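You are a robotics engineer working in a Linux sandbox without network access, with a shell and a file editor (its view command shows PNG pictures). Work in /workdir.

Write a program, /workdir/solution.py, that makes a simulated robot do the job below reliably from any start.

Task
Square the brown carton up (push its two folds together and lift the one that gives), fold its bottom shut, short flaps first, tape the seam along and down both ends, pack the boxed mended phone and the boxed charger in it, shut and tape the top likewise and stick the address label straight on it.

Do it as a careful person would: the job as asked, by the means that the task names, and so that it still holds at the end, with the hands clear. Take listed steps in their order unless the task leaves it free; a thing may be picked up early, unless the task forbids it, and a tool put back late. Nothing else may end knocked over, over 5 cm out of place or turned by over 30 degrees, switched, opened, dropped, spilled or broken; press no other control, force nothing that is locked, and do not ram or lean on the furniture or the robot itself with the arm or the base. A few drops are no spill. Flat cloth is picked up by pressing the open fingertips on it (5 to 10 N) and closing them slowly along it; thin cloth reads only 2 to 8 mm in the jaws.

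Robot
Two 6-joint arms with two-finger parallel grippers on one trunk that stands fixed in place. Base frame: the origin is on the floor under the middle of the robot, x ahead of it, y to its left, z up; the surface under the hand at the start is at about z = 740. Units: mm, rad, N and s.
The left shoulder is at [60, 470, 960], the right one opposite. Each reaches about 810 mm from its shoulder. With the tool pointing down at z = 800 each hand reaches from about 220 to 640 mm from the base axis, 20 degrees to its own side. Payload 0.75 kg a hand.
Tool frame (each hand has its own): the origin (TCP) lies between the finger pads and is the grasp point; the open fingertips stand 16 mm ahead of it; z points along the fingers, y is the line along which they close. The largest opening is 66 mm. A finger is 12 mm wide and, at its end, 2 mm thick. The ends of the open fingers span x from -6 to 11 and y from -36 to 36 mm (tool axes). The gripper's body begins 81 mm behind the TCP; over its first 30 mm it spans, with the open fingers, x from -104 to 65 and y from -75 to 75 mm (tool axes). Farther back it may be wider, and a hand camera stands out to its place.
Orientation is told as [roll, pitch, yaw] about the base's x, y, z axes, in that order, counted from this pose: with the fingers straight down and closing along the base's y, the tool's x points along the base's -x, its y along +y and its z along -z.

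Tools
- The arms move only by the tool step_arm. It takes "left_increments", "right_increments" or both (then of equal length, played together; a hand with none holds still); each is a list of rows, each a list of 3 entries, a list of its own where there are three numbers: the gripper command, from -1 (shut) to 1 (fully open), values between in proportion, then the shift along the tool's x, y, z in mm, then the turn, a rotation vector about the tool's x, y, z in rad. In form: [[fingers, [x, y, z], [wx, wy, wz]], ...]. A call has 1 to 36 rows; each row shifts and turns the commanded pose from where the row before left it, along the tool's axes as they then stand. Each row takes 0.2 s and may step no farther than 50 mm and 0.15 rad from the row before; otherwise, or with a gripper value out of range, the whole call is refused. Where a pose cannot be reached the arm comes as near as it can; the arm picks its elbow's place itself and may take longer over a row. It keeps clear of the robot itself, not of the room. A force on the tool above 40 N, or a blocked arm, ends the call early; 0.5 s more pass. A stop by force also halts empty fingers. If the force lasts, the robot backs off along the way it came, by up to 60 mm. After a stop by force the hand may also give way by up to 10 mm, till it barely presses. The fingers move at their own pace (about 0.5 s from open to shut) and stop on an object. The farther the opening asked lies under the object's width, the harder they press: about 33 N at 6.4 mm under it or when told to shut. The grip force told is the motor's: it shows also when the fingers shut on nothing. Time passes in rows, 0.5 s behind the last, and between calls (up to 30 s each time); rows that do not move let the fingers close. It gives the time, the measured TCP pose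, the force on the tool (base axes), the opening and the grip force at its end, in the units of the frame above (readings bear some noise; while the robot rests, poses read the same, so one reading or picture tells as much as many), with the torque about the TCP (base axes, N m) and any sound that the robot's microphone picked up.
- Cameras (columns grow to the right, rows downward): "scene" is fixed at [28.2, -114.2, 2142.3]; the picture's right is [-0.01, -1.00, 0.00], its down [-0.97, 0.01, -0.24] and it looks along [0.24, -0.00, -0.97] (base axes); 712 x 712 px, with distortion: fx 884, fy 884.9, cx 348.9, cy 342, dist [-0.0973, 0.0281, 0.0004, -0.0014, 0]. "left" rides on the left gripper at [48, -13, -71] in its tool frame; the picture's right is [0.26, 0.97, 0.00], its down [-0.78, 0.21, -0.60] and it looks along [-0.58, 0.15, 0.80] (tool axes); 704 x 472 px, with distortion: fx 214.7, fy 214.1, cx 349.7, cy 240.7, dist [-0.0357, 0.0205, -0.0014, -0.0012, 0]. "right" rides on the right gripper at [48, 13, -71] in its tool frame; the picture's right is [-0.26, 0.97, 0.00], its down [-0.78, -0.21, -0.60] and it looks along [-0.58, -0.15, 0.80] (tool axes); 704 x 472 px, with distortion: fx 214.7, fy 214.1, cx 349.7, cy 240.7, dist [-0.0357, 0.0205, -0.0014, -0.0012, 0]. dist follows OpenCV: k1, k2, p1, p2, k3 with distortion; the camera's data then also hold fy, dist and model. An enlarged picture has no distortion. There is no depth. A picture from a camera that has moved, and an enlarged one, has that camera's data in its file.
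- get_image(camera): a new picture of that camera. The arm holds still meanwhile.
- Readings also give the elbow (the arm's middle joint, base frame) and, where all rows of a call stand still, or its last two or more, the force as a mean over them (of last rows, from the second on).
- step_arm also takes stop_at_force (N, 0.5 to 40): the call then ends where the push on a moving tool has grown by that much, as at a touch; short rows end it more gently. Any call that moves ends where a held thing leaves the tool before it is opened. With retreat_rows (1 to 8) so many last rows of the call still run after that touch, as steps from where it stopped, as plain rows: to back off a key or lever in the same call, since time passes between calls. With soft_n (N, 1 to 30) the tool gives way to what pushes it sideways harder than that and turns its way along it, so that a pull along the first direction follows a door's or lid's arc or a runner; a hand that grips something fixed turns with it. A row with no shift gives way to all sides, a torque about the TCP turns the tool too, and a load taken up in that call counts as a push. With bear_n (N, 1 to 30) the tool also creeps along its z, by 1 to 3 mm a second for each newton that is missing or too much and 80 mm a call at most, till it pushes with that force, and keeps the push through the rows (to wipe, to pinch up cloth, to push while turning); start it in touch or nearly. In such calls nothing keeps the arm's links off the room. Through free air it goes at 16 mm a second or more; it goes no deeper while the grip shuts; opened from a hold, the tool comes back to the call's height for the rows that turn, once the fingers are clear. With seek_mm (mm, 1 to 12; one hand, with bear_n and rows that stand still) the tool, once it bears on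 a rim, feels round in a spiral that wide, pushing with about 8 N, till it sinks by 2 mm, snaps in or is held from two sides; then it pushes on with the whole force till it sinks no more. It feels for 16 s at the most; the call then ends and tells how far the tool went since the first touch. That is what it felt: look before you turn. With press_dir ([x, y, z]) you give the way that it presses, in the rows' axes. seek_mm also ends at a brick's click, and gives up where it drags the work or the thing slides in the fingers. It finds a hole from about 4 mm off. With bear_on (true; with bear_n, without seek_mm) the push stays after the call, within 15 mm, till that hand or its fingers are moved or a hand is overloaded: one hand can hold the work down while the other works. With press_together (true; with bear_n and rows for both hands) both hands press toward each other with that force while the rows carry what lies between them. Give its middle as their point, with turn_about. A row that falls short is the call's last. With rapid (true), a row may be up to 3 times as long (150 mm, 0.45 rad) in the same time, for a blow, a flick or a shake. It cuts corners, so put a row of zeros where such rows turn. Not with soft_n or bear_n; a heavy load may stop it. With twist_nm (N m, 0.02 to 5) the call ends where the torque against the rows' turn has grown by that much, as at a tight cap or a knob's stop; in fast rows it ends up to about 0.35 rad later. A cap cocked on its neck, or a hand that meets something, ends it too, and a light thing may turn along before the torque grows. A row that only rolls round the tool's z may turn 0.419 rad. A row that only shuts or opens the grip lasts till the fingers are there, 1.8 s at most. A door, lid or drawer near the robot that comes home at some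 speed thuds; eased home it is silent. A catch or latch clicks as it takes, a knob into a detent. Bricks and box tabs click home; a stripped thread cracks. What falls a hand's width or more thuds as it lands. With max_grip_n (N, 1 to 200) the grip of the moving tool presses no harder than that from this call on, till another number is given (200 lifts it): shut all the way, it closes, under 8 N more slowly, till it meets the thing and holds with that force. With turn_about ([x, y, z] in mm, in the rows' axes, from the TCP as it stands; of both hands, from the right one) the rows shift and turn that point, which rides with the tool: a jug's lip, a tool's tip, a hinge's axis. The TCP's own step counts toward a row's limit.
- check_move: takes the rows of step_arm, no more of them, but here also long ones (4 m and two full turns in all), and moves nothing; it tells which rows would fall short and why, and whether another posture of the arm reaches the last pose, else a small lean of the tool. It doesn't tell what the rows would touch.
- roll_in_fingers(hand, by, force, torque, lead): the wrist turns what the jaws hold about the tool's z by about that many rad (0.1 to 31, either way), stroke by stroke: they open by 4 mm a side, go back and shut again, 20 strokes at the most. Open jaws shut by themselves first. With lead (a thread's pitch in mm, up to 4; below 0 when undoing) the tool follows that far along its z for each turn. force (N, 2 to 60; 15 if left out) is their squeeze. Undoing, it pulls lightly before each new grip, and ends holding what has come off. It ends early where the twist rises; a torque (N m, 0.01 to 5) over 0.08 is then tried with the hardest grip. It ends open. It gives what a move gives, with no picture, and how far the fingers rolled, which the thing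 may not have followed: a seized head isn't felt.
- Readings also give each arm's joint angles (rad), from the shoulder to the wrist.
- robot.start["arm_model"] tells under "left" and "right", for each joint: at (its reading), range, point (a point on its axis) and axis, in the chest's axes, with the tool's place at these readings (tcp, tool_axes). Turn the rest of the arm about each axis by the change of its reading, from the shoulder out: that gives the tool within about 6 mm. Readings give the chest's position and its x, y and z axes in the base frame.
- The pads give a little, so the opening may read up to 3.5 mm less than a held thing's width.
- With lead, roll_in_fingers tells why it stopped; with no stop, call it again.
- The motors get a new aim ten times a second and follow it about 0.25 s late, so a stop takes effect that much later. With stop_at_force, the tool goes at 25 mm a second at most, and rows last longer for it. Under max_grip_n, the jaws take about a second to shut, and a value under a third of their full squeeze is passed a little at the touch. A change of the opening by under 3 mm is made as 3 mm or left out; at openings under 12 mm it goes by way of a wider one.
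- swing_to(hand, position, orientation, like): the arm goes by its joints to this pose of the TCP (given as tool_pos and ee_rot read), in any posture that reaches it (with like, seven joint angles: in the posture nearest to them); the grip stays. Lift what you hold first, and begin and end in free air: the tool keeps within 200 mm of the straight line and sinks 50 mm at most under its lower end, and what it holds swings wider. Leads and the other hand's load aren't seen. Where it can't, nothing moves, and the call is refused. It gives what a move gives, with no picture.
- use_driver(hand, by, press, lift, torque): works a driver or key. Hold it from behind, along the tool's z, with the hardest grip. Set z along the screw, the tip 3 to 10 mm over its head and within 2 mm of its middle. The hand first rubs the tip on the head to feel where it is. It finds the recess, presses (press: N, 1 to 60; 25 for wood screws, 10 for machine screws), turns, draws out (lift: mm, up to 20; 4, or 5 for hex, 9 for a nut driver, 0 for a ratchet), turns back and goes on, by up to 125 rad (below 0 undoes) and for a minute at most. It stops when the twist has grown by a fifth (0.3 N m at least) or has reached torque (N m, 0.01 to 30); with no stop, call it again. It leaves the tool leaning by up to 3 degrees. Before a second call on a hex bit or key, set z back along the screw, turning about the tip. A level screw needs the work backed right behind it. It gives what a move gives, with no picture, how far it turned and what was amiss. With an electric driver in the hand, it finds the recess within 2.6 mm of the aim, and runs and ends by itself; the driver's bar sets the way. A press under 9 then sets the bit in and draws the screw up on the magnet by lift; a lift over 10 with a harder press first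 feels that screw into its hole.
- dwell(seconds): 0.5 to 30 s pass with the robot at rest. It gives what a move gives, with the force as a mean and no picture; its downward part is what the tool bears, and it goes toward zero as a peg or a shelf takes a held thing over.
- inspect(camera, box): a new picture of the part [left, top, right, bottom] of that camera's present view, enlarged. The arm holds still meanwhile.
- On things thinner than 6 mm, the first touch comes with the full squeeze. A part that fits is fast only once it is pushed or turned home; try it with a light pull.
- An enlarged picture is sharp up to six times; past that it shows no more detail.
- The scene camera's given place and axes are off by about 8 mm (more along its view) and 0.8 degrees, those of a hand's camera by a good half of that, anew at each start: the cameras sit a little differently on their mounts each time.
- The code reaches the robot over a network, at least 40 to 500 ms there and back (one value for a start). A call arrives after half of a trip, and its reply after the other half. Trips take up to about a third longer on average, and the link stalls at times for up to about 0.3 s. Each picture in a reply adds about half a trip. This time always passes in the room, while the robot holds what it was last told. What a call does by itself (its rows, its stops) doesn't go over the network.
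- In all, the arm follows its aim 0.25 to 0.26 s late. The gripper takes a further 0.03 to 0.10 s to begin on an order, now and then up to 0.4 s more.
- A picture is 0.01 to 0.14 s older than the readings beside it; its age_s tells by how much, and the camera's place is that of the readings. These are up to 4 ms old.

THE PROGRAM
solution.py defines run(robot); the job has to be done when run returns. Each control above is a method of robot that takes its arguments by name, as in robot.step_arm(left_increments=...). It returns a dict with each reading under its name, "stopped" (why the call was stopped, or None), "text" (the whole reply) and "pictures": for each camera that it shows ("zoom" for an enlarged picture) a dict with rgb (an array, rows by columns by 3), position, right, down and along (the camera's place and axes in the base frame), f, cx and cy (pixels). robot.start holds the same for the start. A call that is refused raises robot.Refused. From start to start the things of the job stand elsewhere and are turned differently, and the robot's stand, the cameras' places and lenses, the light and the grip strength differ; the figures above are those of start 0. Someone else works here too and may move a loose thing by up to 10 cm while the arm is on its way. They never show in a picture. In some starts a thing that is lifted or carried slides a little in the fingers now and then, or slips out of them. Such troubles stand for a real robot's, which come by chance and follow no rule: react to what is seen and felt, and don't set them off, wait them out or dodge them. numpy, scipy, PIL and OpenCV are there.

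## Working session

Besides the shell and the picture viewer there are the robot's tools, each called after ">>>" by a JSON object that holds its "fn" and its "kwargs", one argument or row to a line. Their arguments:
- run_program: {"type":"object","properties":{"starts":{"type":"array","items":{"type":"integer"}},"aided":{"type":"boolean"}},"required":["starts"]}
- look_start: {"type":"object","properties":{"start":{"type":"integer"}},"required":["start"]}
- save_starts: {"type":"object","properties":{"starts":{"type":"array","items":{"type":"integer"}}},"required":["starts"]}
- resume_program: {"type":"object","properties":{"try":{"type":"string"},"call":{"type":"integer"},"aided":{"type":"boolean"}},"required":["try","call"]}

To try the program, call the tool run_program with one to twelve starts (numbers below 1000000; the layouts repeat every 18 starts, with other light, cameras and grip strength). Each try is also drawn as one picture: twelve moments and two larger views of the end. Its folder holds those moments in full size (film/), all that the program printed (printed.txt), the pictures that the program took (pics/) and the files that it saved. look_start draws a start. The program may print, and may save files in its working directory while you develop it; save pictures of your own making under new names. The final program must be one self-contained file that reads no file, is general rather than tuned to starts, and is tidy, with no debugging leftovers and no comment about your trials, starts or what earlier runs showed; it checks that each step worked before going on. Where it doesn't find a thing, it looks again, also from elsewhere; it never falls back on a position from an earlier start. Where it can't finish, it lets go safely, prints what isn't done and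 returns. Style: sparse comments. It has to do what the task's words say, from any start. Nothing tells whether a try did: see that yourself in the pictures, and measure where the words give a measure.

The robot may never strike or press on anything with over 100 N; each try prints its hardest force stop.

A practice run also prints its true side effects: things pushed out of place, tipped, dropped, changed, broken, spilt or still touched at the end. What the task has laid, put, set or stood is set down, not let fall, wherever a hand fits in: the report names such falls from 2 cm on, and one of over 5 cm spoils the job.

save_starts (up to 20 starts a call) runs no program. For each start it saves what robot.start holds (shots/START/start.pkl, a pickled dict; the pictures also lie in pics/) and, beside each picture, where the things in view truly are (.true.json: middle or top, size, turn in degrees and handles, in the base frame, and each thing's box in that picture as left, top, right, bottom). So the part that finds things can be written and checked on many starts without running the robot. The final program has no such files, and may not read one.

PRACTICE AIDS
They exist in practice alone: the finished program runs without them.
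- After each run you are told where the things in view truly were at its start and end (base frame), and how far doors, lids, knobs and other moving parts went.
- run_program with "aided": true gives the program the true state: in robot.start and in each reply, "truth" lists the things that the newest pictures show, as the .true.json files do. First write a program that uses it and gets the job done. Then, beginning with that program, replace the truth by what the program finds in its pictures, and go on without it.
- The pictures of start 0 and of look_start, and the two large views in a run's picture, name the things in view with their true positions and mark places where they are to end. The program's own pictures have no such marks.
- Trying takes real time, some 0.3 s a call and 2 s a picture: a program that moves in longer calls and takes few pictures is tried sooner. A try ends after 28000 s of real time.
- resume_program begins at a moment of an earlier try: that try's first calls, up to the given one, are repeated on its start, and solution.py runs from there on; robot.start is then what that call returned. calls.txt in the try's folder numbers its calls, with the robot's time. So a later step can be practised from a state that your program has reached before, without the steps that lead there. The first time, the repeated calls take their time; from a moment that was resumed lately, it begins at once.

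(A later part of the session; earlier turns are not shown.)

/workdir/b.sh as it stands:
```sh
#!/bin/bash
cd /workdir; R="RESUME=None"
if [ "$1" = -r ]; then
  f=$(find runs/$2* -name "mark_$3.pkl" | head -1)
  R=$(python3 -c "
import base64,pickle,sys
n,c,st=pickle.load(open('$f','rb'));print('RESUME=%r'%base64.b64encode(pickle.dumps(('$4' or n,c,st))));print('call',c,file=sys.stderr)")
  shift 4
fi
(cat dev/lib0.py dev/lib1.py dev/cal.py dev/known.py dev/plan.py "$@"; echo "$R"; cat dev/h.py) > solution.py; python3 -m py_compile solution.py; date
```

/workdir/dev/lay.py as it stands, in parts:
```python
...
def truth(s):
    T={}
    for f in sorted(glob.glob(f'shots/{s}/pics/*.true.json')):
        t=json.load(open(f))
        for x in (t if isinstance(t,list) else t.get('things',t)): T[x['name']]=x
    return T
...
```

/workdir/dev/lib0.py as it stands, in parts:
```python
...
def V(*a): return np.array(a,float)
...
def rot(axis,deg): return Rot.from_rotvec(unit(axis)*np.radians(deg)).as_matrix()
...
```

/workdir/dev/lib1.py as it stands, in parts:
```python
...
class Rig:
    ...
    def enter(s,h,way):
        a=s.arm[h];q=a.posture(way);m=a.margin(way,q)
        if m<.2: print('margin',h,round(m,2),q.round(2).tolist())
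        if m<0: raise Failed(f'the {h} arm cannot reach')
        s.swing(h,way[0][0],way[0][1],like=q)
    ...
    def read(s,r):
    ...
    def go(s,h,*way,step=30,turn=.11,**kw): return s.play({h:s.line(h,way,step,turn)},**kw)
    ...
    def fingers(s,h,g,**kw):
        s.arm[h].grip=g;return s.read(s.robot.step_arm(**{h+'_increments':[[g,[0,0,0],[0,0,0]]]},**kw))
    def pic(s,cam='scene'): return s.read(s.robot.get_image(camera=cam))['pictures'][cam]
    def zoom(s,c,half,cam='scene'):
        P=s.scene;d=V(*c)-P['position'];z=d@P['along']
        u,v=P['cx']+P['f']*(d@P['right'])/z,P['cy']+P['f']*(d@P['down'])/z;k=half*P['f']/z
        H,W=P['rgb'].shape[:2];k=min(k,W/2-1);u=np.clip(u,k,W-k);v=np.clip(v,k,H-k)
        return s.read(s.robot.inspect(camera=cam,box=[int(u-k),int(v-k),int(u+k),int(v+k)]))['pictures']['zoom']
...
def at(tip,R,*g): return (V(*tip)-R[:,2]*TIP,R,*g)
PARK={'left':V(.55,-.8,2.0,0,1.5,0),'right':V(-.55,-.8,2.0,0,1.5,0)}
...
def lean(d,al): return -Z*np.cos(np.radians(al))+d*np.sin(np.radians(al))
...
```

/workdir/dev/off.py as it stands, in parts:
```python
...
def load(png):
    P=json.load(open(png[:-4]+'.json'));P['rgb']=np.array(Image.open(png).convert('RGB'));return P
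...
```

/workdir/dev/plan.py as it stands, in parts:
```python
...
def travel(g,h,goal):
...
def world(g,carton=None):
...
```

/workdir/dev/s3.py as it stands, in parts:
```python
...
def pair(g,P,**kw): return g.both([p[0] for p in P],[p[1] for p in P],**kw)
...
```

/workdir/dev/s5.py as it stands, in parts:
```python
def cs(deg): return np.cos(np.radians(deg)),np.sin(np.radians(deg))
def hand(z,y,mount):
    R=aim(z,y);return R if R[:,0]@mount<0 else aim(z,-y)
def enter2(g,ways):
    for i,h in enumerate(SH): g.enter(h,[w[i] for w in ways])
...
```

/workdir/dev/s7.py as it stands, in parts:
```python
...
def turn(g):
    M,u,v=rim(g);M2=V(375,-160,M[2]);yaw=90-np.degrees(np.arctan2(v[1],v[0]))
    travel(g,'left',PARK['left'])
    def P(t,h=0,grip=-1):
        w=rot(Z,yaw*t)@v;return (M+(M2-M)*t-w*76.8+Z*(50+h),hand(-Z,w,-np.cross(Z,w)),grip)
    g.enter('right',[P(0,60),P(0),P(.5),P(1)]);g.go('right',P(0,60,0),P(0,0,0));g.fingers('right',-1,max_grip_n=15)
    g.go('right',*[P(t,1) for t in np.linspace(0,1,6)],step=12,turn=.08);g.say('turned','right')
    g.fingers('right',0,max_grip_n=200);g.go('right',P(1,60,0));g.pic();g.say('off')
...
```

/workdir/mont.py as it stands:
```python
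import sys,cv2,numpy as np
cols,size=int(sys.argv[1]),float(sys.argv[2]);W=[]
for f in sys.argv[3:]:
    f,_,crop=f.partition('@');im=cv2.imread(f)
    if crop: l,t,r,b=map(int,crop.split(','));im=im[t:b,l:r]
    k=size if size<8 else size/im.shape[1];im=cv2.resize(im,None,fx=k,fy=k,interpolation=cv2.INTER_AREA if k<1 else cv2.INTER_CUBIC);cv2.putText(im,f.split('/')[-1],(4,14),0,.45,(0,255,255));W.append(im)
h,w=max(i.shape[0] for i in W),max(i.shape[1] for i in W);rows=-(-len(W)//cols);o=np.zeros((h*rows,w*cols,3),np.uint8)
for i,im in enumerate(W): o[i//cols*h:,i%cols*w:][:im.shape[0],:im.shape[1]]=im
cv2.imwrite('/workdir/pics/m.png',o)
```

View /workdir/pics/m.png

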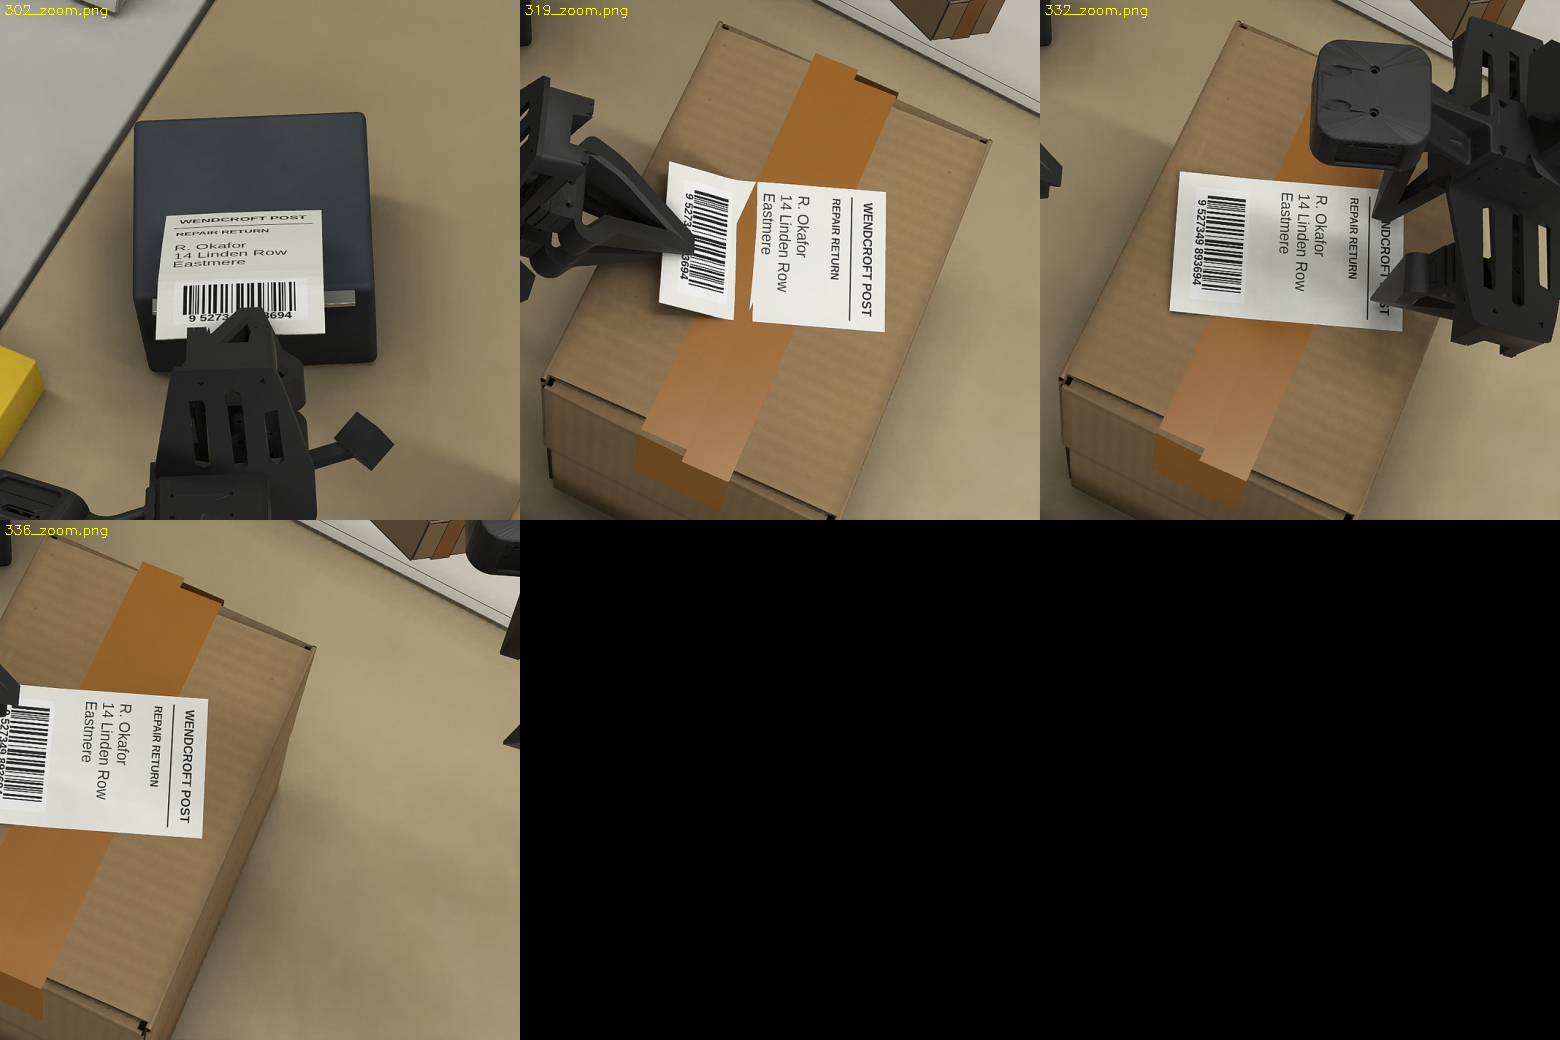

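```bash
cd /workdir
python3 -c "
import pickle
n,c,st=pickle.load(open('runs/051_start17/mark_look.pkl','rb'));print(n,c)
for k,t in st['seen'].items(): print(k,{a:b for a,b in t.items() if a not in('name','box')})
"; cat dev/geo.py
```

```text
look 233
brown carton {'centre': [377.0, -239.0, 866.0], 'size': [220.0, 101.0, 4.0], 'yaw': 0.0, 'tilt': 90, 'foot_top_z': [816.0, 917.0]}
boxed mended phone {'centre': [273.0, 216.0, 765.0], 'size': [140.0, 45.0, 50.0], 'yaw': 0.0, 'tilt': 0, 'foot_top_z': [740.0, 790.0]}
inside {'top': [377.0, -163.0, 911.0], 'size': [208.0, 138.0], 'yaw': 0.0}
boxed charger {'centre': [401.0, 220.0, 755.0], 'size': [85.0, 50.0, 30.0], 'yaw': 180.0, 'tilt': 0, 'foot_top_z': [740.0, 770.0]}
address label {'centre': [524.0, 110.0, 815.0], 'size': [76.0, 114.0, 0.0], 'yaw': -62.0, 'tilt': 0, 'foot_top_z': [814.0, 816.0]}
back wall {'centre': [384.0, -86.0, 866.0], 'moves': 'turns', 'axis': [0.0, 0.0, 1.0], 'pivot': [494.0, -88.0, 866.0], 'now': 92.5, 'shut_open': [90.0, 0.0]}
back bottom flap {'centre': [384.0, -124.0, 917.0], 'handles': [[419.0, -154.0, 917.0]], 'moves': 'turns', 'axis': [1.0, 0.0, 0.0], 'pivot': [384.0, -86.0, 917.0], 'now': 90.4, 'shut_open': [90.0, 0.0]}
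back top flap {'centre': [384.0, -87.0, 778.0], 'handles': [[384.0, -88.0, 748.0]], 'moves': 'turns', 'axis': [-1.0, 0.0, 0.0], 'pivot': [384.0, -86.0, 816.0], 'now': 1.4, 'shut_open': [90.0, 0.0]}
front bottom flap {'centre': [377.0, -201.0, 917.0], 'handles': [[341.0, -171.0, 917.0]], 'moves': 'turns', 'axis': [-1.0, 0.0, 0.0], 'pivot': [377.0, -239.0, 917.0], 'now': 90.3, 'shut_open': [90.0, 0.0]}
left wall {'centre': [269.0, -162.0, 866.0], 'moves': 'turns', 'axis': [0.0, 0.0, 1.0], 'pivot': [274.0, -88.0, 866.0], 'now': 87.5, 'shut_open': [90.0, 0.0]}
left bottom flap {'centre': [307.0, -164.0, 911.0], 'handles': [[337.0, -141.0, 910.0]], 'moves': 'turns', 'axis': [0.05, 1.0, 0.0], 'pivot': [269.0, -162.0, 913.0], 'now': 93.1, 'shut_open': [90.0, 0.0]}
front top flap {'centre': [377.0, -239.0, 778.0], 'handles': [[377.0, -239.0, 748.0]], 'moves': 'turns', 'axis': [1.0, 0.0, 0.0], 'pivot': [377.0, -239.0, 816.0], 'now': 0.7, 'shut_open': [90.0, 0.0]}
left top flap {'centre': [269.0, -162.0, 782.0], 'handles': [[270.0, -162.0, 752.0]], 'moves': 'turns', 'axis': [-0.05, -1.0, 0.0], 'pivot': [269.0, -162.0, 820.0], 'now': 1.2, 'shut_open': [90.0, 0.0]}
label feeder {'centre': [546.0, 122.0, 777.0], 'size': [120.0, 118.0, 75.0], 'yaw': -62.0, 'tilt': 0, 'foot_top_z': [740.0, 815.0]}
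leaflet {'centre': [716.0, -282.0, 873.0], 'size': [420.0, 193.0, 265.0], 'yaw': -97.0, 'tilt': 0, 'foot_top_z': [740.0, 1005.0]}
grey caddy {'centre': [391.0, 390.0, 764.0], 'size': [220.0, 268.0, 48.0], 'yaw': -90.0, 'tilt': 0, 'foot_top_z': [740.0, 788.0]}
red dust blower {'centre': [450.0, 555.0, 800.0], 'size': [47.0, 47.0, 120.0], 'yaw': -90.0, 'tilt': 0, 'foot_top_z': [740.0, 860.0]}
orange press pad {'centre': [315.0, -704.0, 767.0], 'size': [56.0, 118.0, 4.0], 'yaw': -90.0, 'tilt': 0, 'foot_top_z': [765.0, 769.0]}
right wall {'centre': [492.0, -163.0, 866.0], 'moves': 'turns', 'axis': [0.0, 0.0, 1.0], 'pivot': [487.0, -238.0, 866.0], 'now': 87.5, 'shut_open': [90.0, 0.0]}
right top flap {'centre': [490.0, -165.0, 782.0], 'handles': [[490.0, -165.0, 752.0]], 'moves': 'turns', 'axis': [0.06, 1.0, 0.0], 'pivot': [490.0, -165.0, 820.0], 'now': 0.0, 'shut_open': [90.0, 0.0]}
right bottom flap {'centre': [454.0, -161.0, 911.0], 'handles': [[423.0, -184.0, 909.0]], 'moves': 'turns', 'axis': [-0.05, -1.0, 0.0], 'pivot': [492.0, -163.0, 913.0], 'now': 93.2, 'shut_open': [90.0, 0.0]}
press pad rest {'centre': [315.0, -704.0, 752.0], 'size': [56.0, 104.0, 25.0], 'yaw': -90.0, 'tilt': 0, 'foot_top_z': [740.0, 765.0]}
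red tape gun {'centre': [399.0, -520.0, 769.0], 'size': [307.0, 125.0, 58.0], 'yaw': 10.0, 'tilt': 0, 'foot_top_z': [740.0, 798.0], 'handles': [[309.0, -552.0, 769.0]]}
display rest {'centre': [308.0, -854.0, 752.0], 'size': [140.0, 100.0, 25.0], 'yaw': -90.0, 'tilt': 0, 'foot_top_z': [740.0, 765.0]}
exec(open('dev/lib0.py').read());exec(open('dev/lib1.py').read());exec(open('dev/s5.py').read().split('def enter2')[0]);exec(open('dev/s8.py').read().split('STEPS')[0])
def way(M,az,l0=5,l1=68):
    u=rot(Z,az)@X;v=np.cross(Z,u)
    K=[(140,-60,l0),(115,-60,l0),(115,5,l0),(100,8,l0),(20,6,l0+3),(-50,7,15),(-100,9,25),(-112,10,35),(-119,6,50),(-121,-4,l1),(-118,-60,l1),(-130,-60,30)]
    K=np.array(K,float);t=np.arange(0,len(K)-1+.01,.25);K=np.array([np.interp(t,np.arange(len(K)),k) for k in K.T]).T
    return [tape_pose(M,u,v,*k) for k in K]
a=Arm('right')
out=[]
for x in range(330,451,30):
  for y in range(-200,-19,30):
    for az in range(-60,31,10):
      W=way(V(x,y,916.5),az)
      for near in (V(0,0,1,2,1,0),V(0,0,1,0,-1,2.5),V(0,0,1,0,-1,-2.5),V(0,0,1,-2,1,0)):
        q=a.ik(*W[0],near);q[3:]=wrap(q[3:]);Q=[]
        for w in W: q=a.ik(*w,q);Q.append(q)
        Q=np.array(Q);m=min((Q-LO).min(),(HI-Q).min(),(Q[:,2]-.36).min(),(abs(Q[:,4])-.15).min())
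        r=max(np.linalg.norm((w[0]-SH['right'])[:2]) for w in W);tq=max(gravity('right',q)[1]+jac('right',q)[2,1]*-4.3/1000 for q in Q)
        if m>.1: out.append((round(tq,2),round(r),round(m,2),x,y,az,Q[:,3:].min(0).round(1).tolist(),Q[:,3:].max(0).round(1).tolist()))
out=sorted(set(map(str,out)))
for o in out[:40]: print(o)
W=way(V(384,-90,916.5),0);q=a.ik(*W[0],V(0,0,1,2,1,0));print([round(gravity('right',a.ik(*w,q))[1]+jac('right',a.ik(*w,q))[2,1]*-4.3/1000,2) for w in W[::4]])
```

```bash
cd /workdir && cat > dev/e16.py <<'E'
def box(g):
    g.pic();T=g.seen;M=(V(*T['brown carton']['centre'])+V(*T['back wall']['centre']))/2;u=rot(Z,T['brown carton']['yaw'])@X
    if u@V(1,1,0)<0: u=-u
    return M,u,np.cross(Z,u)
def csay(g,tag):
    T=g.truth;b=T.get('brown carton',{});o=''
    for h,a in g.arm.items(): o+=f" {h[0]} e{(a.p-a.des[0]).round().astype(int).tolist()} F{a.f.round().astype(int).tolist()}"
    print(tag,o,b.get('centre'),b.get('yaw'),b.get('tilt'),' '.join(''.join(w[0] for w in k.split())+'='+str(v['now']) for k,v in sorted(T.items()) if k=='left wall' or 'top flap' in k),g.heard);g.heard=''
SENSE=1
def flip(g):
    M,u,v=box(g);world(g,(M,u,M[2]+55));N=V(370,-110,0);z1=740+3.6+50.5
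    def P(a,z,gap=-6,t=0):
        Q=rot(v,SENSE*a);e=Q@Z;tau=np.interp(a,[0,180],[15,-15]);c=M+(N-M)*t;c[2]=z;out=[]
        for s in (1,-1):
            R=hand(-s*v*cs(tau)[0]-e*cs(tau)[1],Q@u,-e)
            out.append(at(c-e*15+s*v*(78.6+gap+6*abs(cs(tau)[1])),R,.3))
        return out
    way=[P(0,M[2]+12),P(20,905,t=.1),P(45,925,t=.3),P(90,920,t=.6),P(135,900,t=.9),P(160,860,t=1),P(180,z1+15,t=1)]
    enter2(g,[P(0,M[2]+20,45),P(0,M[2])]+way+[P(180,z1,40,1)])
    pair(g,[P(0,M[2],30),P(0,M[2],10)],step=20);pair(g,[P(0,M[2])],step=5);csay(g,'held')
    for k in (way[:3],way[3:4],way[4:]):
        pair(g,k,step=15,turn=.08);g.pic();csay(g,'moved')
    pair(g,[P(180,z1,t=1)],step=5);csay(g,'down');pair(g,[P(180,z1,10,1),P(180,z1+30,50,1)],step=8);g.pic();csay(g,'free');g.zoom(M,200)
def more(g): pass
STEPS=[flip,more]
E
F="dev/s1.py dev/s3.py dev/s4.py dev/s5.py dev/s7.py dev/s8.py dev/e13.py"; ./b.sh -r 051 look flip $F dev/e16.py; python3 dev/fake.py "csay=lambda *a:0" flip; python3 dev/fake.py "csay=lambda *a:0;SENSE=-1" flip
```

```text
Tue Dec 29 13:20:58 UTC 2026
== flip cpu1 48s [l q4 1@2] [r q4 1@6] [r gun -3@9]
== flip cpu1 34s [r joints 11@14] [r gun -3@5]call 233
```

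```bash
cd /workdir && sed -i 's/^SENSE=1/SENSE=-1/; s/\[15,-15\]/[18,-18]/; s/c-e\*15+s/c-e*5+s/; s/P(0,M\[2\]+20,45)/P(0,M[2]+40,30)/; s/P(0,M\[2\],30),P(0,M\[2\],10)/P(0,M[2],18),P(0,M[2],10)/' dev/e16.py; F="dev/s1.py dev/s3.py dev/s4.py dev/s5.py dev/s7.py dev/s8.py dev/e13.py"; ./b.sh -r 051 look flip $F dev/e16.py; python3 dev/fake.py "csay=lambda *a:0" flip
```

```text
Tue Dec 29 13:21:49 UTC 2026
== flip cpu1 35s [l table 29@13] [r joints 12@14] [r table 30@13] [r gun 12@5]call 233
```

>>> {"fn": "resume_program", "kwargs": {
  "try": "051_start17",
  "call": 233,
  "aided": true
}}

```text
start 17: the program ran to its end; ended at 513 s after 13 calls; force stops 1, the hardest at 48 N; side effects: none; picture: runs/053_start17/film.png
truly, at the start (base frame, mm): brown carton middle [435.0, -138.0, 742.0], turned -92.0 degrees; boxed mended phone middle [252.0, 91.0, 765.0], turned -98.0 degrees; brown carton inside top [390.0, -136.0, 818.0], turned -92.0 degrees; boxed charger middle [347.0, 77.0, 755.0], turned 167.0 degrees; address label middle [523.0, 110.0, 815.0], turned -62.0 degrees; brown carton back wall middle [430.0, -288.0, 751.0], turned to 178.0 degrees (shut 90.0, open 0.0); brown carton back bottom flap middle [341.0, -285.0, 751.0], turned to 0.0 degrees (shut 90.0, open 0.0); brown carton back top flap middle [518.0, -291.0, 751.0], turned to 0.0 degrees (shut 90.0, open 0.0); brown carton front bottom flap middle [346.0, -135.0, 742.0], turned to 0.0 degrees (shut 90.0, open 0.0); brown carton left wall middle [436.0, -103.0, 748.0], turned to 2.0 degrees (shut 90.0, open 0.0); brown carton left bottom flap middle [351.0, -100.0, 748.0], turned to 0.0 degrees (shut 90.0, open 0.0); brown carton front top flap middle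 [523.0, -141.0, 742.0], turned to 0.0 degrees (shut 90.0, open 0.0); brown carton left top flap middle [521.0, -106.0, 748.0], turned to 0.0 degrees (shut 90.0, open 0.0); label feeder middle [546.0, 122.0, 777.0], turned -62.0 degrees; red tape gun middle [394.0, -521.0, 769.0], turned 10.0 degrees; leaflet middle [716.0, -282.0, 873.0], turned -97.0 degrees
truly, at the end (base frame, mm): brown carton middle [405.0, -193.0, 866.0], turned 9.0 degrees; boxed mended phone middle [273.0, 216.0, 765.0], turned 0.0 degrees; brown carton inside top [393.0, -117.0, 911.0], turned 9.0 degrees; boxed charger middle [401.0, 220.0, 755.0], turned 180.0 degrees; address label middle [524.0, 110.0, 815.0], turned -62.0 degrees; brown carton back wall middle [387.0, -40.0, 866.0], turned to 92.5 degrees (shut 90.0, open 0.0); brown carton front bottom flap middle [399.0, -155.0, 917.0], turned to 90.3 degrees (shut 90.0, open 0.0); brown carton back bottom flap middle [393.0, -78.0, 917.0], turned to 90.4 degrees (shut 90.0, open 0.0); brown carton left bottom flap middle [323.0, -130.0, 911.0], turned to 92.9 degrees (shut 90.0, open 0.0); brown carton back top flap middle [387.0, -41.0, 778.0], turned to 0.8 degrees (shut 90.0, open 0.0); brown carton right bottom flap middle [468.0, -104.0, 911.0], turned to 92.6 degrees (shut 90.0, open 0.0); brown carton right wall middle [506.0, -99.0, 866.0], turned to 87.5 degrees (shut 90.0, open 0.0); brown carton left wall middle [285.0, -134.0, 866.0], turned to 87.5 degrees (shut 90.0, open 0.0); brown carton front top flap middle [405.0, -193.0, 778.0], turned to 0.1 degrees (shut 90.0, open 0.0); brown carton left top flap middle [286.0, -134.0, 782.0], turned to 1.1 degrees (shut 90.0, open 0.0); label feeder middle [546.0, 122.0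, 777.0], turned -62.0 degrees
truly, parts that move: brown carton back wall turns from 90 (shut) to 0 (open) degrees: 178 at the start, 92.5 to 178 on the way, 92.5 at the end; brown carton back bottom flap turns from 90 (shut) to 0 (open) degrees: 0 at the start, 0 to 90.4 on the way, 90.4 at the end; brown carton back top flap turns from 90 (shut) to 0 (open) degrees: 0 at the start, 0 to 3.2 on the way, 0.8 at the end; brown carton front bottom flap turns from 90 (shut) to 0 (open) degrees: 0 at the start, 0 to 90.4 on the way, 90.3 at the end; brown carton left wall turns from 90 (shut) to 0 (open) degrees: 2 at the start, 2 to 87.5 on the way, 87.5 at the end; brown carton left bottom flap turns from 90 (shut) to 0 (open) degrees: 0 at the start, 0 to 93.2 on the way, 92.9 at the end; brown carton front top flap turns from 90 (shut) to 0 (open) degrees: 0 at the start, -6 to 1.8 on the way, 0.1 at the end; brown carton left top flap turns from 90 (shut) to 0 (open) degrees: 0 at the start, 0 to 1.2 on the way, 1.1 at the end
held  l e[7, 7, -6] F[-5, 18, 3] r e[6, -8, -1] F[-2, -14, 2] [377.0, -240.0, 866.0] 0.0 90 btf=1.1 ftf=0.7 ltf=1.2 lw=87.5 
moved  l e[11, 7, -4] F[6, 4, -4] r e[1, -6, -2] F[1, -10, 2] [383.0, -224.0, 901.0] 0.0 91 btf=1.1 ftf=0.7 lw=87.5 
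moved  l e[13, 9, -4] F[-4, 15, 3] r e[6, -8, 5] F[-5, -14, 10] [396.0, -207.0, 896.0] 8.0 90 btf=1.5 lw=87.5 
STOP stopped in row 15 (right hand): the force on the tool passed its limit at 48 N (the readings are from after the stop); the commanded pose is now the measured one
FAILED stopped in row 15 (right hand): the force on the tool passed its limit at 48 N (the readings are from after the stop); the commanded pose is now the measured one
```

```bash
cd /workdir && ls runs/053_start17/film runs/053_start17/pics; cat runs/053_start17/calls.txt | tail -15; python3 mont.py 3 520 runs/053_start17/film/*0[5-9]* runs/053_start17/film/*10*
```

```text
runs/053_start17/film:
00_373s.png
01_393s.png
02_414s.png
03_414s.png
04_438s.png
05_462s.png
06_485s.png
07_486s.png
08_505s.png
09_505s.png
10_509s.png
11_513s.png

runs/053_start17/pics:
281_scene.json
281_scene.png
282_scene.json
282_scene.png
290_scene.json
290_scene.png
292_scene.json
292_scene.png
232 483.7 s step_arm
233 484.8 s swing_to
234 485.1 s get_image
235 485.7 s get_image
236 491.3 s step_arm
237 492.4 s swing_to
238 497.1 s step_arm
239 498.2 s swing_to
240 499.9 s step_arm
241 501.6 s step_arm
242 504.9 s step_arm
243 505.3 s get_image
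244 508.5 s step_arm
245 508.9 s get_image
246 512.9 s step_arm
```

View /workdir/runs/053_start17/film.png

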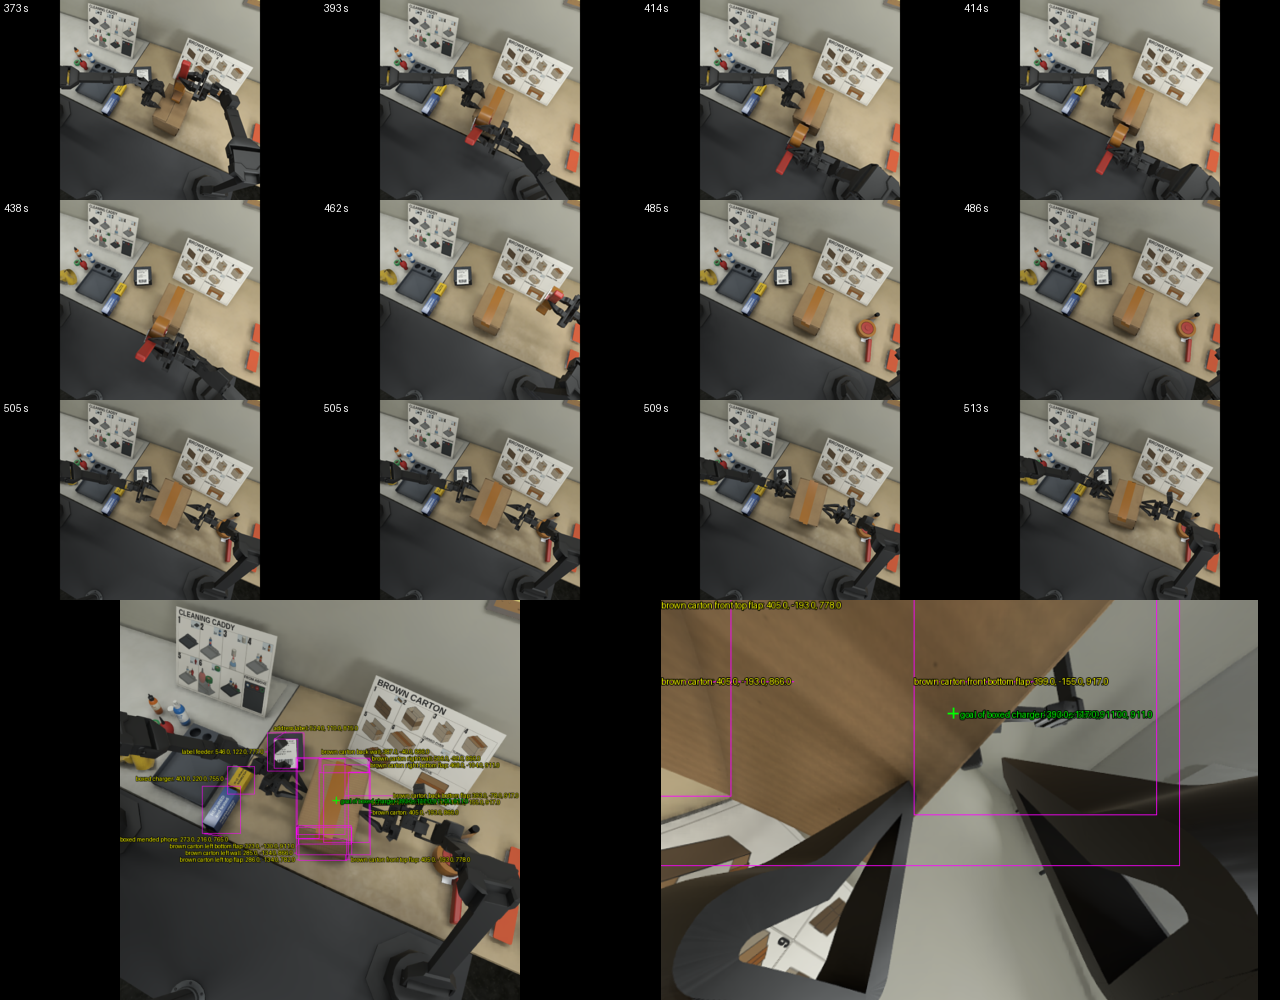

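```bash
cd /workdir && D=runs/053_start17; python3 mont.py 2 640 $D/pics/290_scene.png@220,230,480,450 $D/pics/292_scene.png@220,230,480,450 $D/film/08_505s.png $D/film/10_509s.png; python3 -c "
import cv2;print(cv2.imread('$D/film/08_505s.png').shape)"
```

```text
(400, 640, 3)
```

View /workdir/pics/m.png

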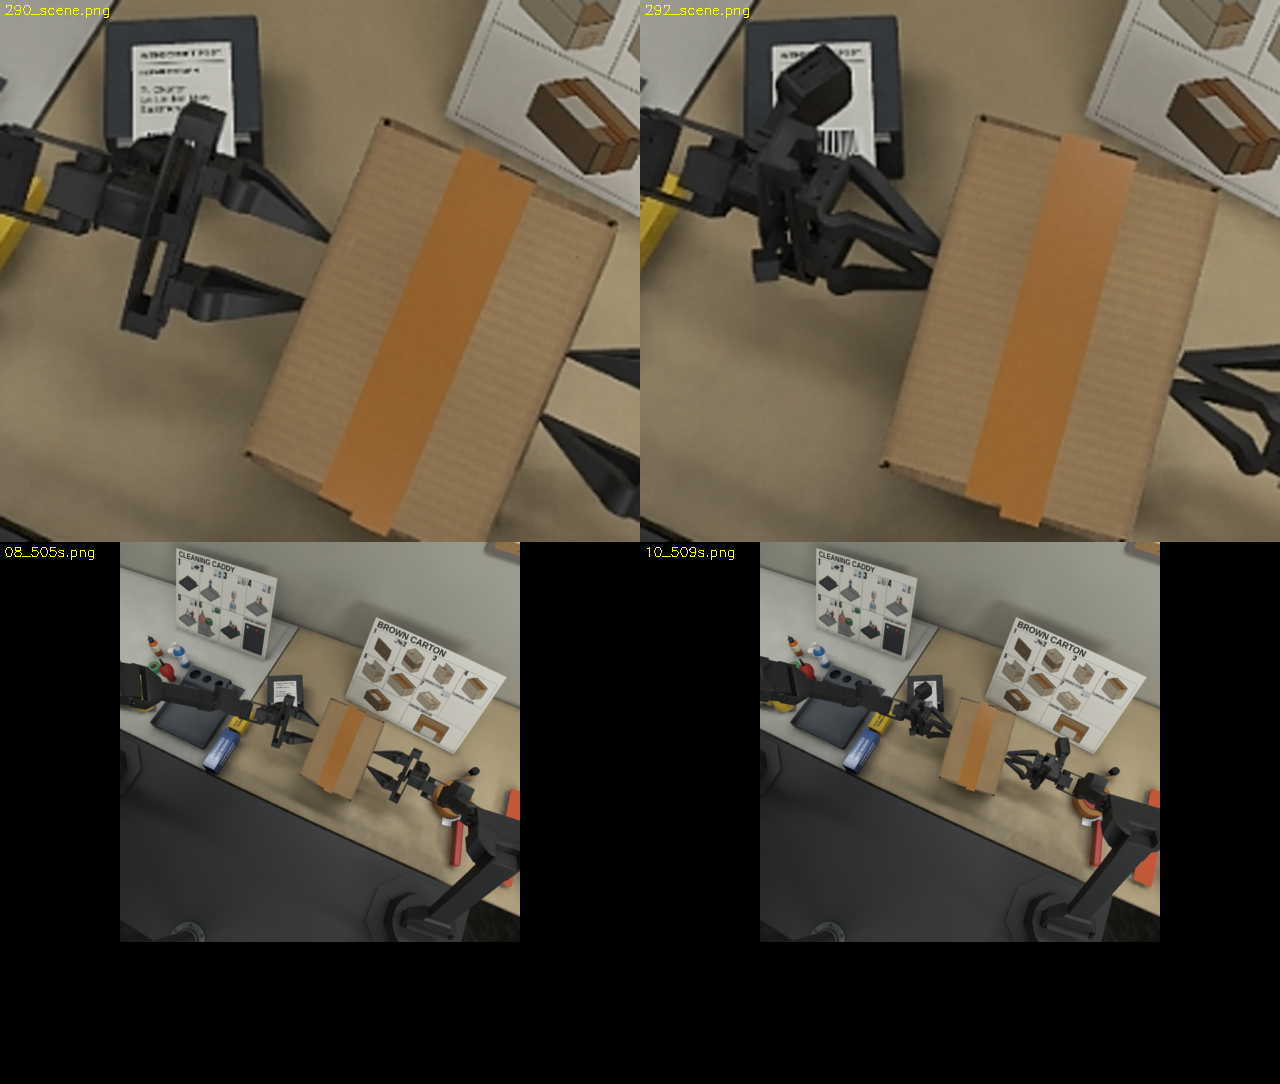

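```bash
cd /workdir && python3 - <<'E'
s=open('dev/e16.py').read()
s=s.replace("b.get('tilt'),","b.get('tilt'),'pitch',pitch(T),")
s=s.replace("SENSE=-1","""def pitch(T):
    for k in ('left wall','back wall','right wall'):
        if k in T: a=T[k]['axis'];return round(np.degrees(np.arctan2(-a[0],a[2])))
SENSE=-1""")
s=s.replace("[18,-18]","[12,-12]")
s=s.replace("way=[P(0,M[2]+12),P(20,905,t=.1),P(45,925,t=.3),P(90,920,t=.6),P(135,900,t=.9),P(160,860,t=1),P(180,z1+15,t=1)]","way=[P(0,890),P(0,935),P(15,940,t=.1),P(30,940,t=.2),P(45,940,t=.3),P(90,930,t=.6),P(135,905,t=.9),P(160,865,t=1),P(180,z1+15,t=1)]")
s=s.replace("for k in (way[:3],way[3:4],way[4:]):\n        pair(g,k,step=15,turn=.08)","for k in way:\n        pair(g,[k],step=15,turn=.08)")
s=s.replace("F{a.f.round().astype(int).tolist()}\"","F{a.f.round().astype(int).tolist()} T{a.t.round(1).tolist()}\"")
open('dev/e16.py','w').write(s)
E
F="dev/s1.py dev/s3.py dev/s4.py dev/s5.py dev/s7.py dev/s8.py dev/e13.py"; ./b.sh -r 051 look flip $F dev/e16.py; python3 dev/fake.py "csay=lambda *a:0" flip
```

```text
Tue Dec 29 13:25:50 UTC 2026
== flip cpu1 40s [l table 19@25] [l phone 25@25] [r joints 8@26] [r table 19@25] [r gun 13@5]call 233
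```

>>> {"fn": "resume_program", "kwargs": {
  "try": "051_start17",
  "call": 233,
  "aided": true
}}

```text
start 17: the program ran to its end; ended at 529 s after 30 calls; force stops 0; side effects: none; picture: runs/054_start17/film.png
truly, at the start (base frame, mm): brown carton middle [435.0, -138.0, 742.0], turned -92.0 degrees; boxed mended phone middle [252.0, 91.0, 765.0], turned -98.0 degrees; brown carton inside top [390.0, -136.0, 818.0], turned -92.0 degrees; boxed charger middle [347.0, 77.0, 755.0], turned 167.0 degrees; address label middle [523.0, 110.0, 815.0], turned -62.0 degrees; brown carton back wall middle [430.0, -288.0, 751.0], turned to 178.0 degrees (shut 90.0, open 0.0); brown carton back bottom flap middle [341.0, -285.0, 751.0], turned to 0.0 degrees (shut 90.0, open 0.0); brown carton back top flap middle [518.0, -291.0, 751.0], turned to 0.0 degrees (shut 90.0, open 0.0); brown carton front bottom flap middle [346.0, -135.0, 742.0], turned to 0.0 degrees (shut 90.0, open 0.0); brown carton left wall middle [436.0, -103.0, 748.0], turned to 2.0 degrees (shut 90.0, open 0.0); brown carton left bottom flap middle [351.0, -100.0, 748.0], turned to 0.0 degrees (shut 90.0, open 0.0); brown carton front top flap middle [523.0, -141.0, 742.0], turned to 0.0 degrees (shut 90.0, open 0.0); brown carton left top flap middle [521.0, -106.0, 748.0], turned to 0.0 degrees (shut 90.0, open 0.0); label feeder middle [546.0, 122.0, 777.0], turned -62.0 degrees; red tape gun middle [394.0, -521.0, 769.0], turned 10.0 degrees; leaflet middle [716.0, -282.0, 873.0], turned -97.0 degrees
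truly, at the end (base frame, mm): brown carton middle [380.0, -187.0, 792.0], turned 180.0 degrees; boxed mended phone middle [273.0, 216.0, 765.0], turned 0.0 degrees; brown carton inside top [380.0, -111.0, 748.0], turned 180.0 degrees; boxed charger middle [401.0, 220.0, 755.0], turned 180.0 degrees; address label middle [524.0, 110.0, 815.0], turned -62.0 degrees; brown carton back wall middle [374.0, -34.0, 792.0], turned to 92.6 degrees (shut 90.0, open 0.0); brown carton front top flap middle [380.0, -187.0, 881.0], turned to 0.7 degrees (shut 90.0, open 0.0); brown carton back top flap middle [374.0, -34.0, 881.0], turned to 0.3 degrees (shut 90.0, open 0.0); brown carton front bottom flap middle [380.0, -149.0, 742.0], turned to 90.2 degrees (shut 90.0, open 0.0); brown carton back bottom flap middle [374.0, -72.0, 742.0], turned to 90.3 degrees (shut 90.0, open 0.0); brown carton right bottom flap middle [303.0, -109.0, 746.0], turned to 90.8 degrees (shut 90.0, open 0.0); brown carton right wall middle [265.0, -110.0, 792.0], turned to 87.4 degrees (shut 90.0, open 0.0); brown carton right top flap middle [265.0, -111.0, 877.0], turned to 0.0 degrees (shut 90.0, open 0.0); brown carton left bottom flap middle [451.0, -112.0, 746.0], turned to 90.5 degrees (shut 90.0, open 0.0); brown carton left wall middle [489.0, -111.0, 792.0], turned to 87.4 degrees (shut 90.0, open 0.0); brown carton left top flap middle [488.0, -111.0, 877.0], turned to 1.2 degrees (shut 90.0, open 0.0)
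truly, parts that move: brown carton back wall turns from 90 (shut) to 0 (open) degrees: 178 at the start, 92.5 to 178 on the way, 92.6 at the end; brown carton back bottom flap turns from 90 (shut) to 0 (open) degrees: 0 at the start, 0 to 90.4 on the way, 90.3 at the end; brown carton back top flap turns from 90 (shut) to 0 (open) degrees: 0 at the start, 0 to 0.3 on the way, 0.3 at the end; brown carton front bottom flap turns from 90 (shut) to 0 (open) degrees: 0 at the start, 0 to 90.3 on the way, 90.2 at the end; brown carton left wall turns from 90 (shut) to 0 (open) degrees: 2 at the start, 2 to 87.5 on the way, 87.4 at the end; brown carton left bottom flap turns from 90 (shut) to 0 (open) degrees: 0 at the start, 0 to 93.1 on the way, 90.5 at the end; brown carton front top flap turns from 90 (shut) to 0 (open) degrees: 0 at the start, 0 to 0.7 on the way, 0.7 at the end; brown carton left top flap turns from 90 (shut) to 0 (open) degrees: 0 at the start, 0 to 1.2 on the way, 1.2 at the end
held  l e[6, 7, -1] F[-8, 23, 6] T[-0.3, 0.2, -0.5] r e[6, -8, 0] F[-3, -16, 6] T[0.2, 0.1, 0.5] [381.0, -240.0, 866.0] -1.0 90 pitch 0 ftf=0.7 ltf=1.2 lw=87.5 
moved  l e[5, 7, -10] F[3, 7, -6] T[-0.2, 0.0, -0.4] r e[4, -7, -2] F[7, -10, -4] T[-0.1, 0.0, -0.2] [379.0, -240.0, 889.0] -1.0 93 pitch 0 ftf=0.7 ltf=1.2 lw=87.5 
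moved  l e[5, 6, -10] F[-1, 11, -5] T[-0.2, -0.0, -0.4] r e[4, -8, -2] F[3, -11, -3] T[-0.1, -0.0, -0.2] [380.0, -241.0, 934.0] -1.0 93 pitch 0 ftf=0.7 ltf=1.2 lw=87.5 
moved  l e[6, 6, -7] F[6, 3, -4] T[0.2, -0.1, -0.1] r e[4, -7, 0] F[6, -9, -3] T[-0.1, 0.1, 0.0] [378.0, -235.0, 940.0] -1.0 92 pitch 15 ftf=0.7 ltf=1.2 lw=87.4 
moved  l e[7, 6, -6] F[3, 6, 0] T[0.2, -0.0, -0.2] r e[4, -7, 0] F[2, -10, 2] T[-0.2, 0.0, 0.1] [378.0, -230.0, 937.0] -1.0 91 pitch 30 ftf=0.7 lw=87.4 
moved  l e[7, 7, -5] F[1, 8, 0] T[0.3, -0.1, -0.2] r e[3, -7, -1] F[-2, -10, 3] T[-0.2, 0.1, 0.1] [377.0, -224.0, 935.0] -1.0 91 pitch 45 ftf=0.7 lw=87.4 rtf=0.0 
moved  l e[6, 6, -2] F[-4, 10, 2] T[0.3, 0.1, 0.1] r e[4, -6, -1] F[-3, -9, 3] T[-0.3, 0.0, -0.1] [378.0, -208.0, 922.0] 164.0 90 pitch 90 btf=0.3 ftf=0.7 rtf=0.0 
moved  l e[7, 6, -4] F[4, 5, -4] T[-0.2, 0.0, -0.2] r e[3, -6, -3] F[-3, -9, 2] T[0.2, 0.0, 0.1] [381.0, -193.0, 897.0] 179.0 90 pitch 135 btf=0.3 ftf=0.7 ltf=1.2 lw=87.4 rtf=0.0 
moved  l e[4, 5, -4] F[2, 6, 0] T[-0.1, -0.0, -0.3] r e[3, -6, -2] F[2, -8, 1] T[0.2, 0.0, 0.2] [381.0, -188.0, 860.0] 180.0 91 pitch 160 btf=0.3 ftf=0.7 ltf=1.2 lw=87.4 rtf=0.0 
moved  l e[3, 6, -4] F[2, 5, 1] T[-0.1, -0.0, -0.2] r e[2, -5, -1] F[2, -7, 1] T[0.1, 0.1, 0.2] [380.0, -188.0, 805.0] 180.0 92 pitch 176 btf=0.3 ftf=0.7 ltf=1.2 lw=87.4 rtf=0.0 
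down  l e[4, 5, 0] F[-5, 16, 7] T[0.2, 0.1, -0.2] r e[2, -6, -1] F[-4, -13, 3] T[-0.2, -0.0, 0.3] [381.0, -188.0, 792.0] 180.0 90 pitch -180 btf=0.3 ftf=0.7 ltf=1.2 lw=87.4 rtf=0.0 
free  l e[-1, 1, 0] F[3, -4, -5] T[0.1, -0.0, 0.1] r e[-3, 0, -1] F[3, 1, -5] T[-0.2, -0.0, -0.1] [380.0, -187.0, 792.0] 180.0 90 pitch -180 btf=0.3 ftf=0.7 ltf=1.2 lw=87.4 rtf=0.0
```

```bash
cd /workdir
cat > dev/e17.py <<'E'
def rim(g):
    M,u,v=box(g);M=M+Z*50.5;world(g,(M,u,M[2]+76));c,R,h=g.boxes['carton'];h[1]+=30;return M,u,v
def angle(g,M,o):
    T=g.seen;k=max(('front top flap','back top flap'),key=lambda k:(V(*T[k]['pivot'])-M)@o);return T[k]['now']
def splay(g):
    M,u,v=rim(g)
    def P(y,z,al): return [at(M+o*y+Z*z,hand(lean(-o,al),u,o),.3) for o in (v,-v)]
    def A(a,al,r=55): c,s=cs(a);return P(76.8+s*r-c*7,c*r+s*4,al)
    way=[P(44,52,25),P(62,52,22),A(20,12),A(40,8),A(55,8)]
    enter2(g,[P(60,120,25)]+way);pair(g,[P(44,90,25),way[0]],step=12);csay(g,'in')
    for w in way[1:]: pair(g,[w],step=8);csay(g,'out')
    pair(g,[A(40,8),A(20,12),P(75,110,15),P(130,150,15)],step=12);g.pic();csay(g,'off')
def yaw(g,N,deg,side,grip):
    M,u,v=rim(g);N=V(*N,M[2]);o=max((u,v,-v)[1:],key=lambda o:o@side);a=-angle(g,M,o);deg=(deg-np.degrees(np.arctan2(u[1],u[0]))+90+45*np.sign(side@Y+.5)*-1)%180-90-45*np.sign(side@Y+.5)*-1;print('yaw by',deg,a)
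    travel(g,'left',PARK['left'])
    def P(t,h=0,grip=-1):
        w=rot(Z,deg*t)@o;e=Z*cs(a)[0]+w*cs(a)[1];return (M+(N-M)*t+w*76.8+e*(50+h),hand(-e,w,np.cross(Z,w)),grip)
    g.enter('right',[P(0,60),P(0),P(.5),P(1)]);g.go('right',P(0,60,0),P(0,0,0));g.fingers('right',-1,max_grip_n=grip);csay(g,'pinched')
    for t in (0,.5): g.go('right',*[P(t,1) for t in np.linspace(t,t+.5,4)],step=12,turn=.08);csay(g,'turned')
    g.fingers('right',0,max_grip_n=200);g.go('right',P(1,60,0));g.pic();csay(g,'off')
def yaw1(g): yaw(g,(345,-15),90,-Y,20);world(g);rim(g);travel(g,'right',PARK['right'])
def put(g,name,k,fall,tilt):
    M,u,v=rim(g);m=max((v,-v),key=lambda o:o@X);t=g.seen[name];c=V(*t['centre']);H=t['size'][2];d=rot(Z,t['yaw'])@X;a=g.arm['left']
    d=max((d,-d),key=lambda d:d@V(1,-.3,0));del g.boxes[name.split()[-1]]
    def G(c,d,grip,Q=np.eye(3)): return at(c+Q@(d*10+Z*(H/2-16)),Q@hand(lean(d,12),np.cross(Z,d),d),grip)
    g.fingers('left',1);g.enter('left',[G(c+Z*80,d,1),G(c,d,1)]);g.go('left',G(c,d,1),step=12);g.fingers('left',-1,max_grip_n=30);print('gap',a.gap)
    g.go('left',G(c+Z*30,d,-1),step=10);g.go('left',G(c+Z*220,d,-1));print('gap',a.gap,'F',a.f)
    B=lambda k,z,grip=-1,tilt=0:G(V(*M[:2],748+H/2+z)+u*k,m,grip,rot(np.cross(u,Z),tilt))
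    k0=np.clip(k,-18,18);g.go('left',B(k0,200));g.pic('left');t=g.truth[name];print('in hand',a.R.T@(V(*t['centre'])-a.p),t['yaw'],t['tilt'],'err',V(*t['centre'])-M-u*k0)
    for w in (B(k0,120),B(k0,60),B(k0,fall+12),B(k,fall,-1,tilt)): g.go('left',w,step=10);csay(g,'down')
    g.fingers('left',.85,max_grip_n=200);g.go('left',B(k,fall+25,.85,tilt),B(k0,150,.85),step=12);g.pic('left');t=g.truth[name];print(name,t['centre'],t['yaw'],t['tilt']);csay(g,'out');g.go('left',B(k0,220,.85))
def pack(g):
    put(g,'boxed charger',38,12,6);put(g,'boxed mended phone',-18,2,0);rim(g);travel(g,'left',PARK['left']);g.zoom(rim(g)[0],170)
def yaw2(g): yaw(g,(375,-160),0,-X,200)
STEPS=[splay,yaw1,pack,shorts,yaw2,more]
E
F="dev/s1.py dev/s3.py dev/s4.py dev/s5.py dev/s7.py dev/s8.py dev/e13.py dev/e16.py"; ./b.sh -r 054 more splay $F dev/e17.py; python3 dev/fake.py "csay=lambda *a:0" splay "angle=lambda *a:-27" yaw1 "box=lambda g:(V(345,-15,792),Y,-X)" pack shorts yaw2
```

```text
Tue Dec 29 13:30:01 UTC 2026
== splay cpu1 39s [r joints 12@1]
yaw by -90.0 27
margin right -0.12 [0.4, 0.08, 1.96, 0.56, 0.99, 0.13]
FAILED the right arm cannot reach
== yaw1 cpu0 9s 
gap 0
gap 0.0 F [0. 0. 0.]
in hand [  1.8 222.1 233.2] 180.0 0 err [ 56.  217.  -87.5]
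boxed charger [401.0, 220.0, 755.0] 180.0 0
gap 0
gap 0.0 F [0. 0. 0.]
FAILED IK ('left', array([351.7, -33. , 997.7]), [-1.11, 0.99, 0.2, 0.21, 1.87, -1.02])
== pack cpu1 46s [l table 11@3] [l platform 27@21] [l phone -19@22] [l charger -14@4]
margin left -0.16 [-1.18, 1.23, 0.2, 0.06, 2.31, 2.06]
FAILED the left arm cannot reach
== shorts cpu0 2s 
yaw by 90.0 27
margin right -0.73 [1.4, 0.4, 1.49, 2.67, -1.23, 0.01]
FAILED the right arm cannot reach
== yaw2 cpu0 7s call 263
```

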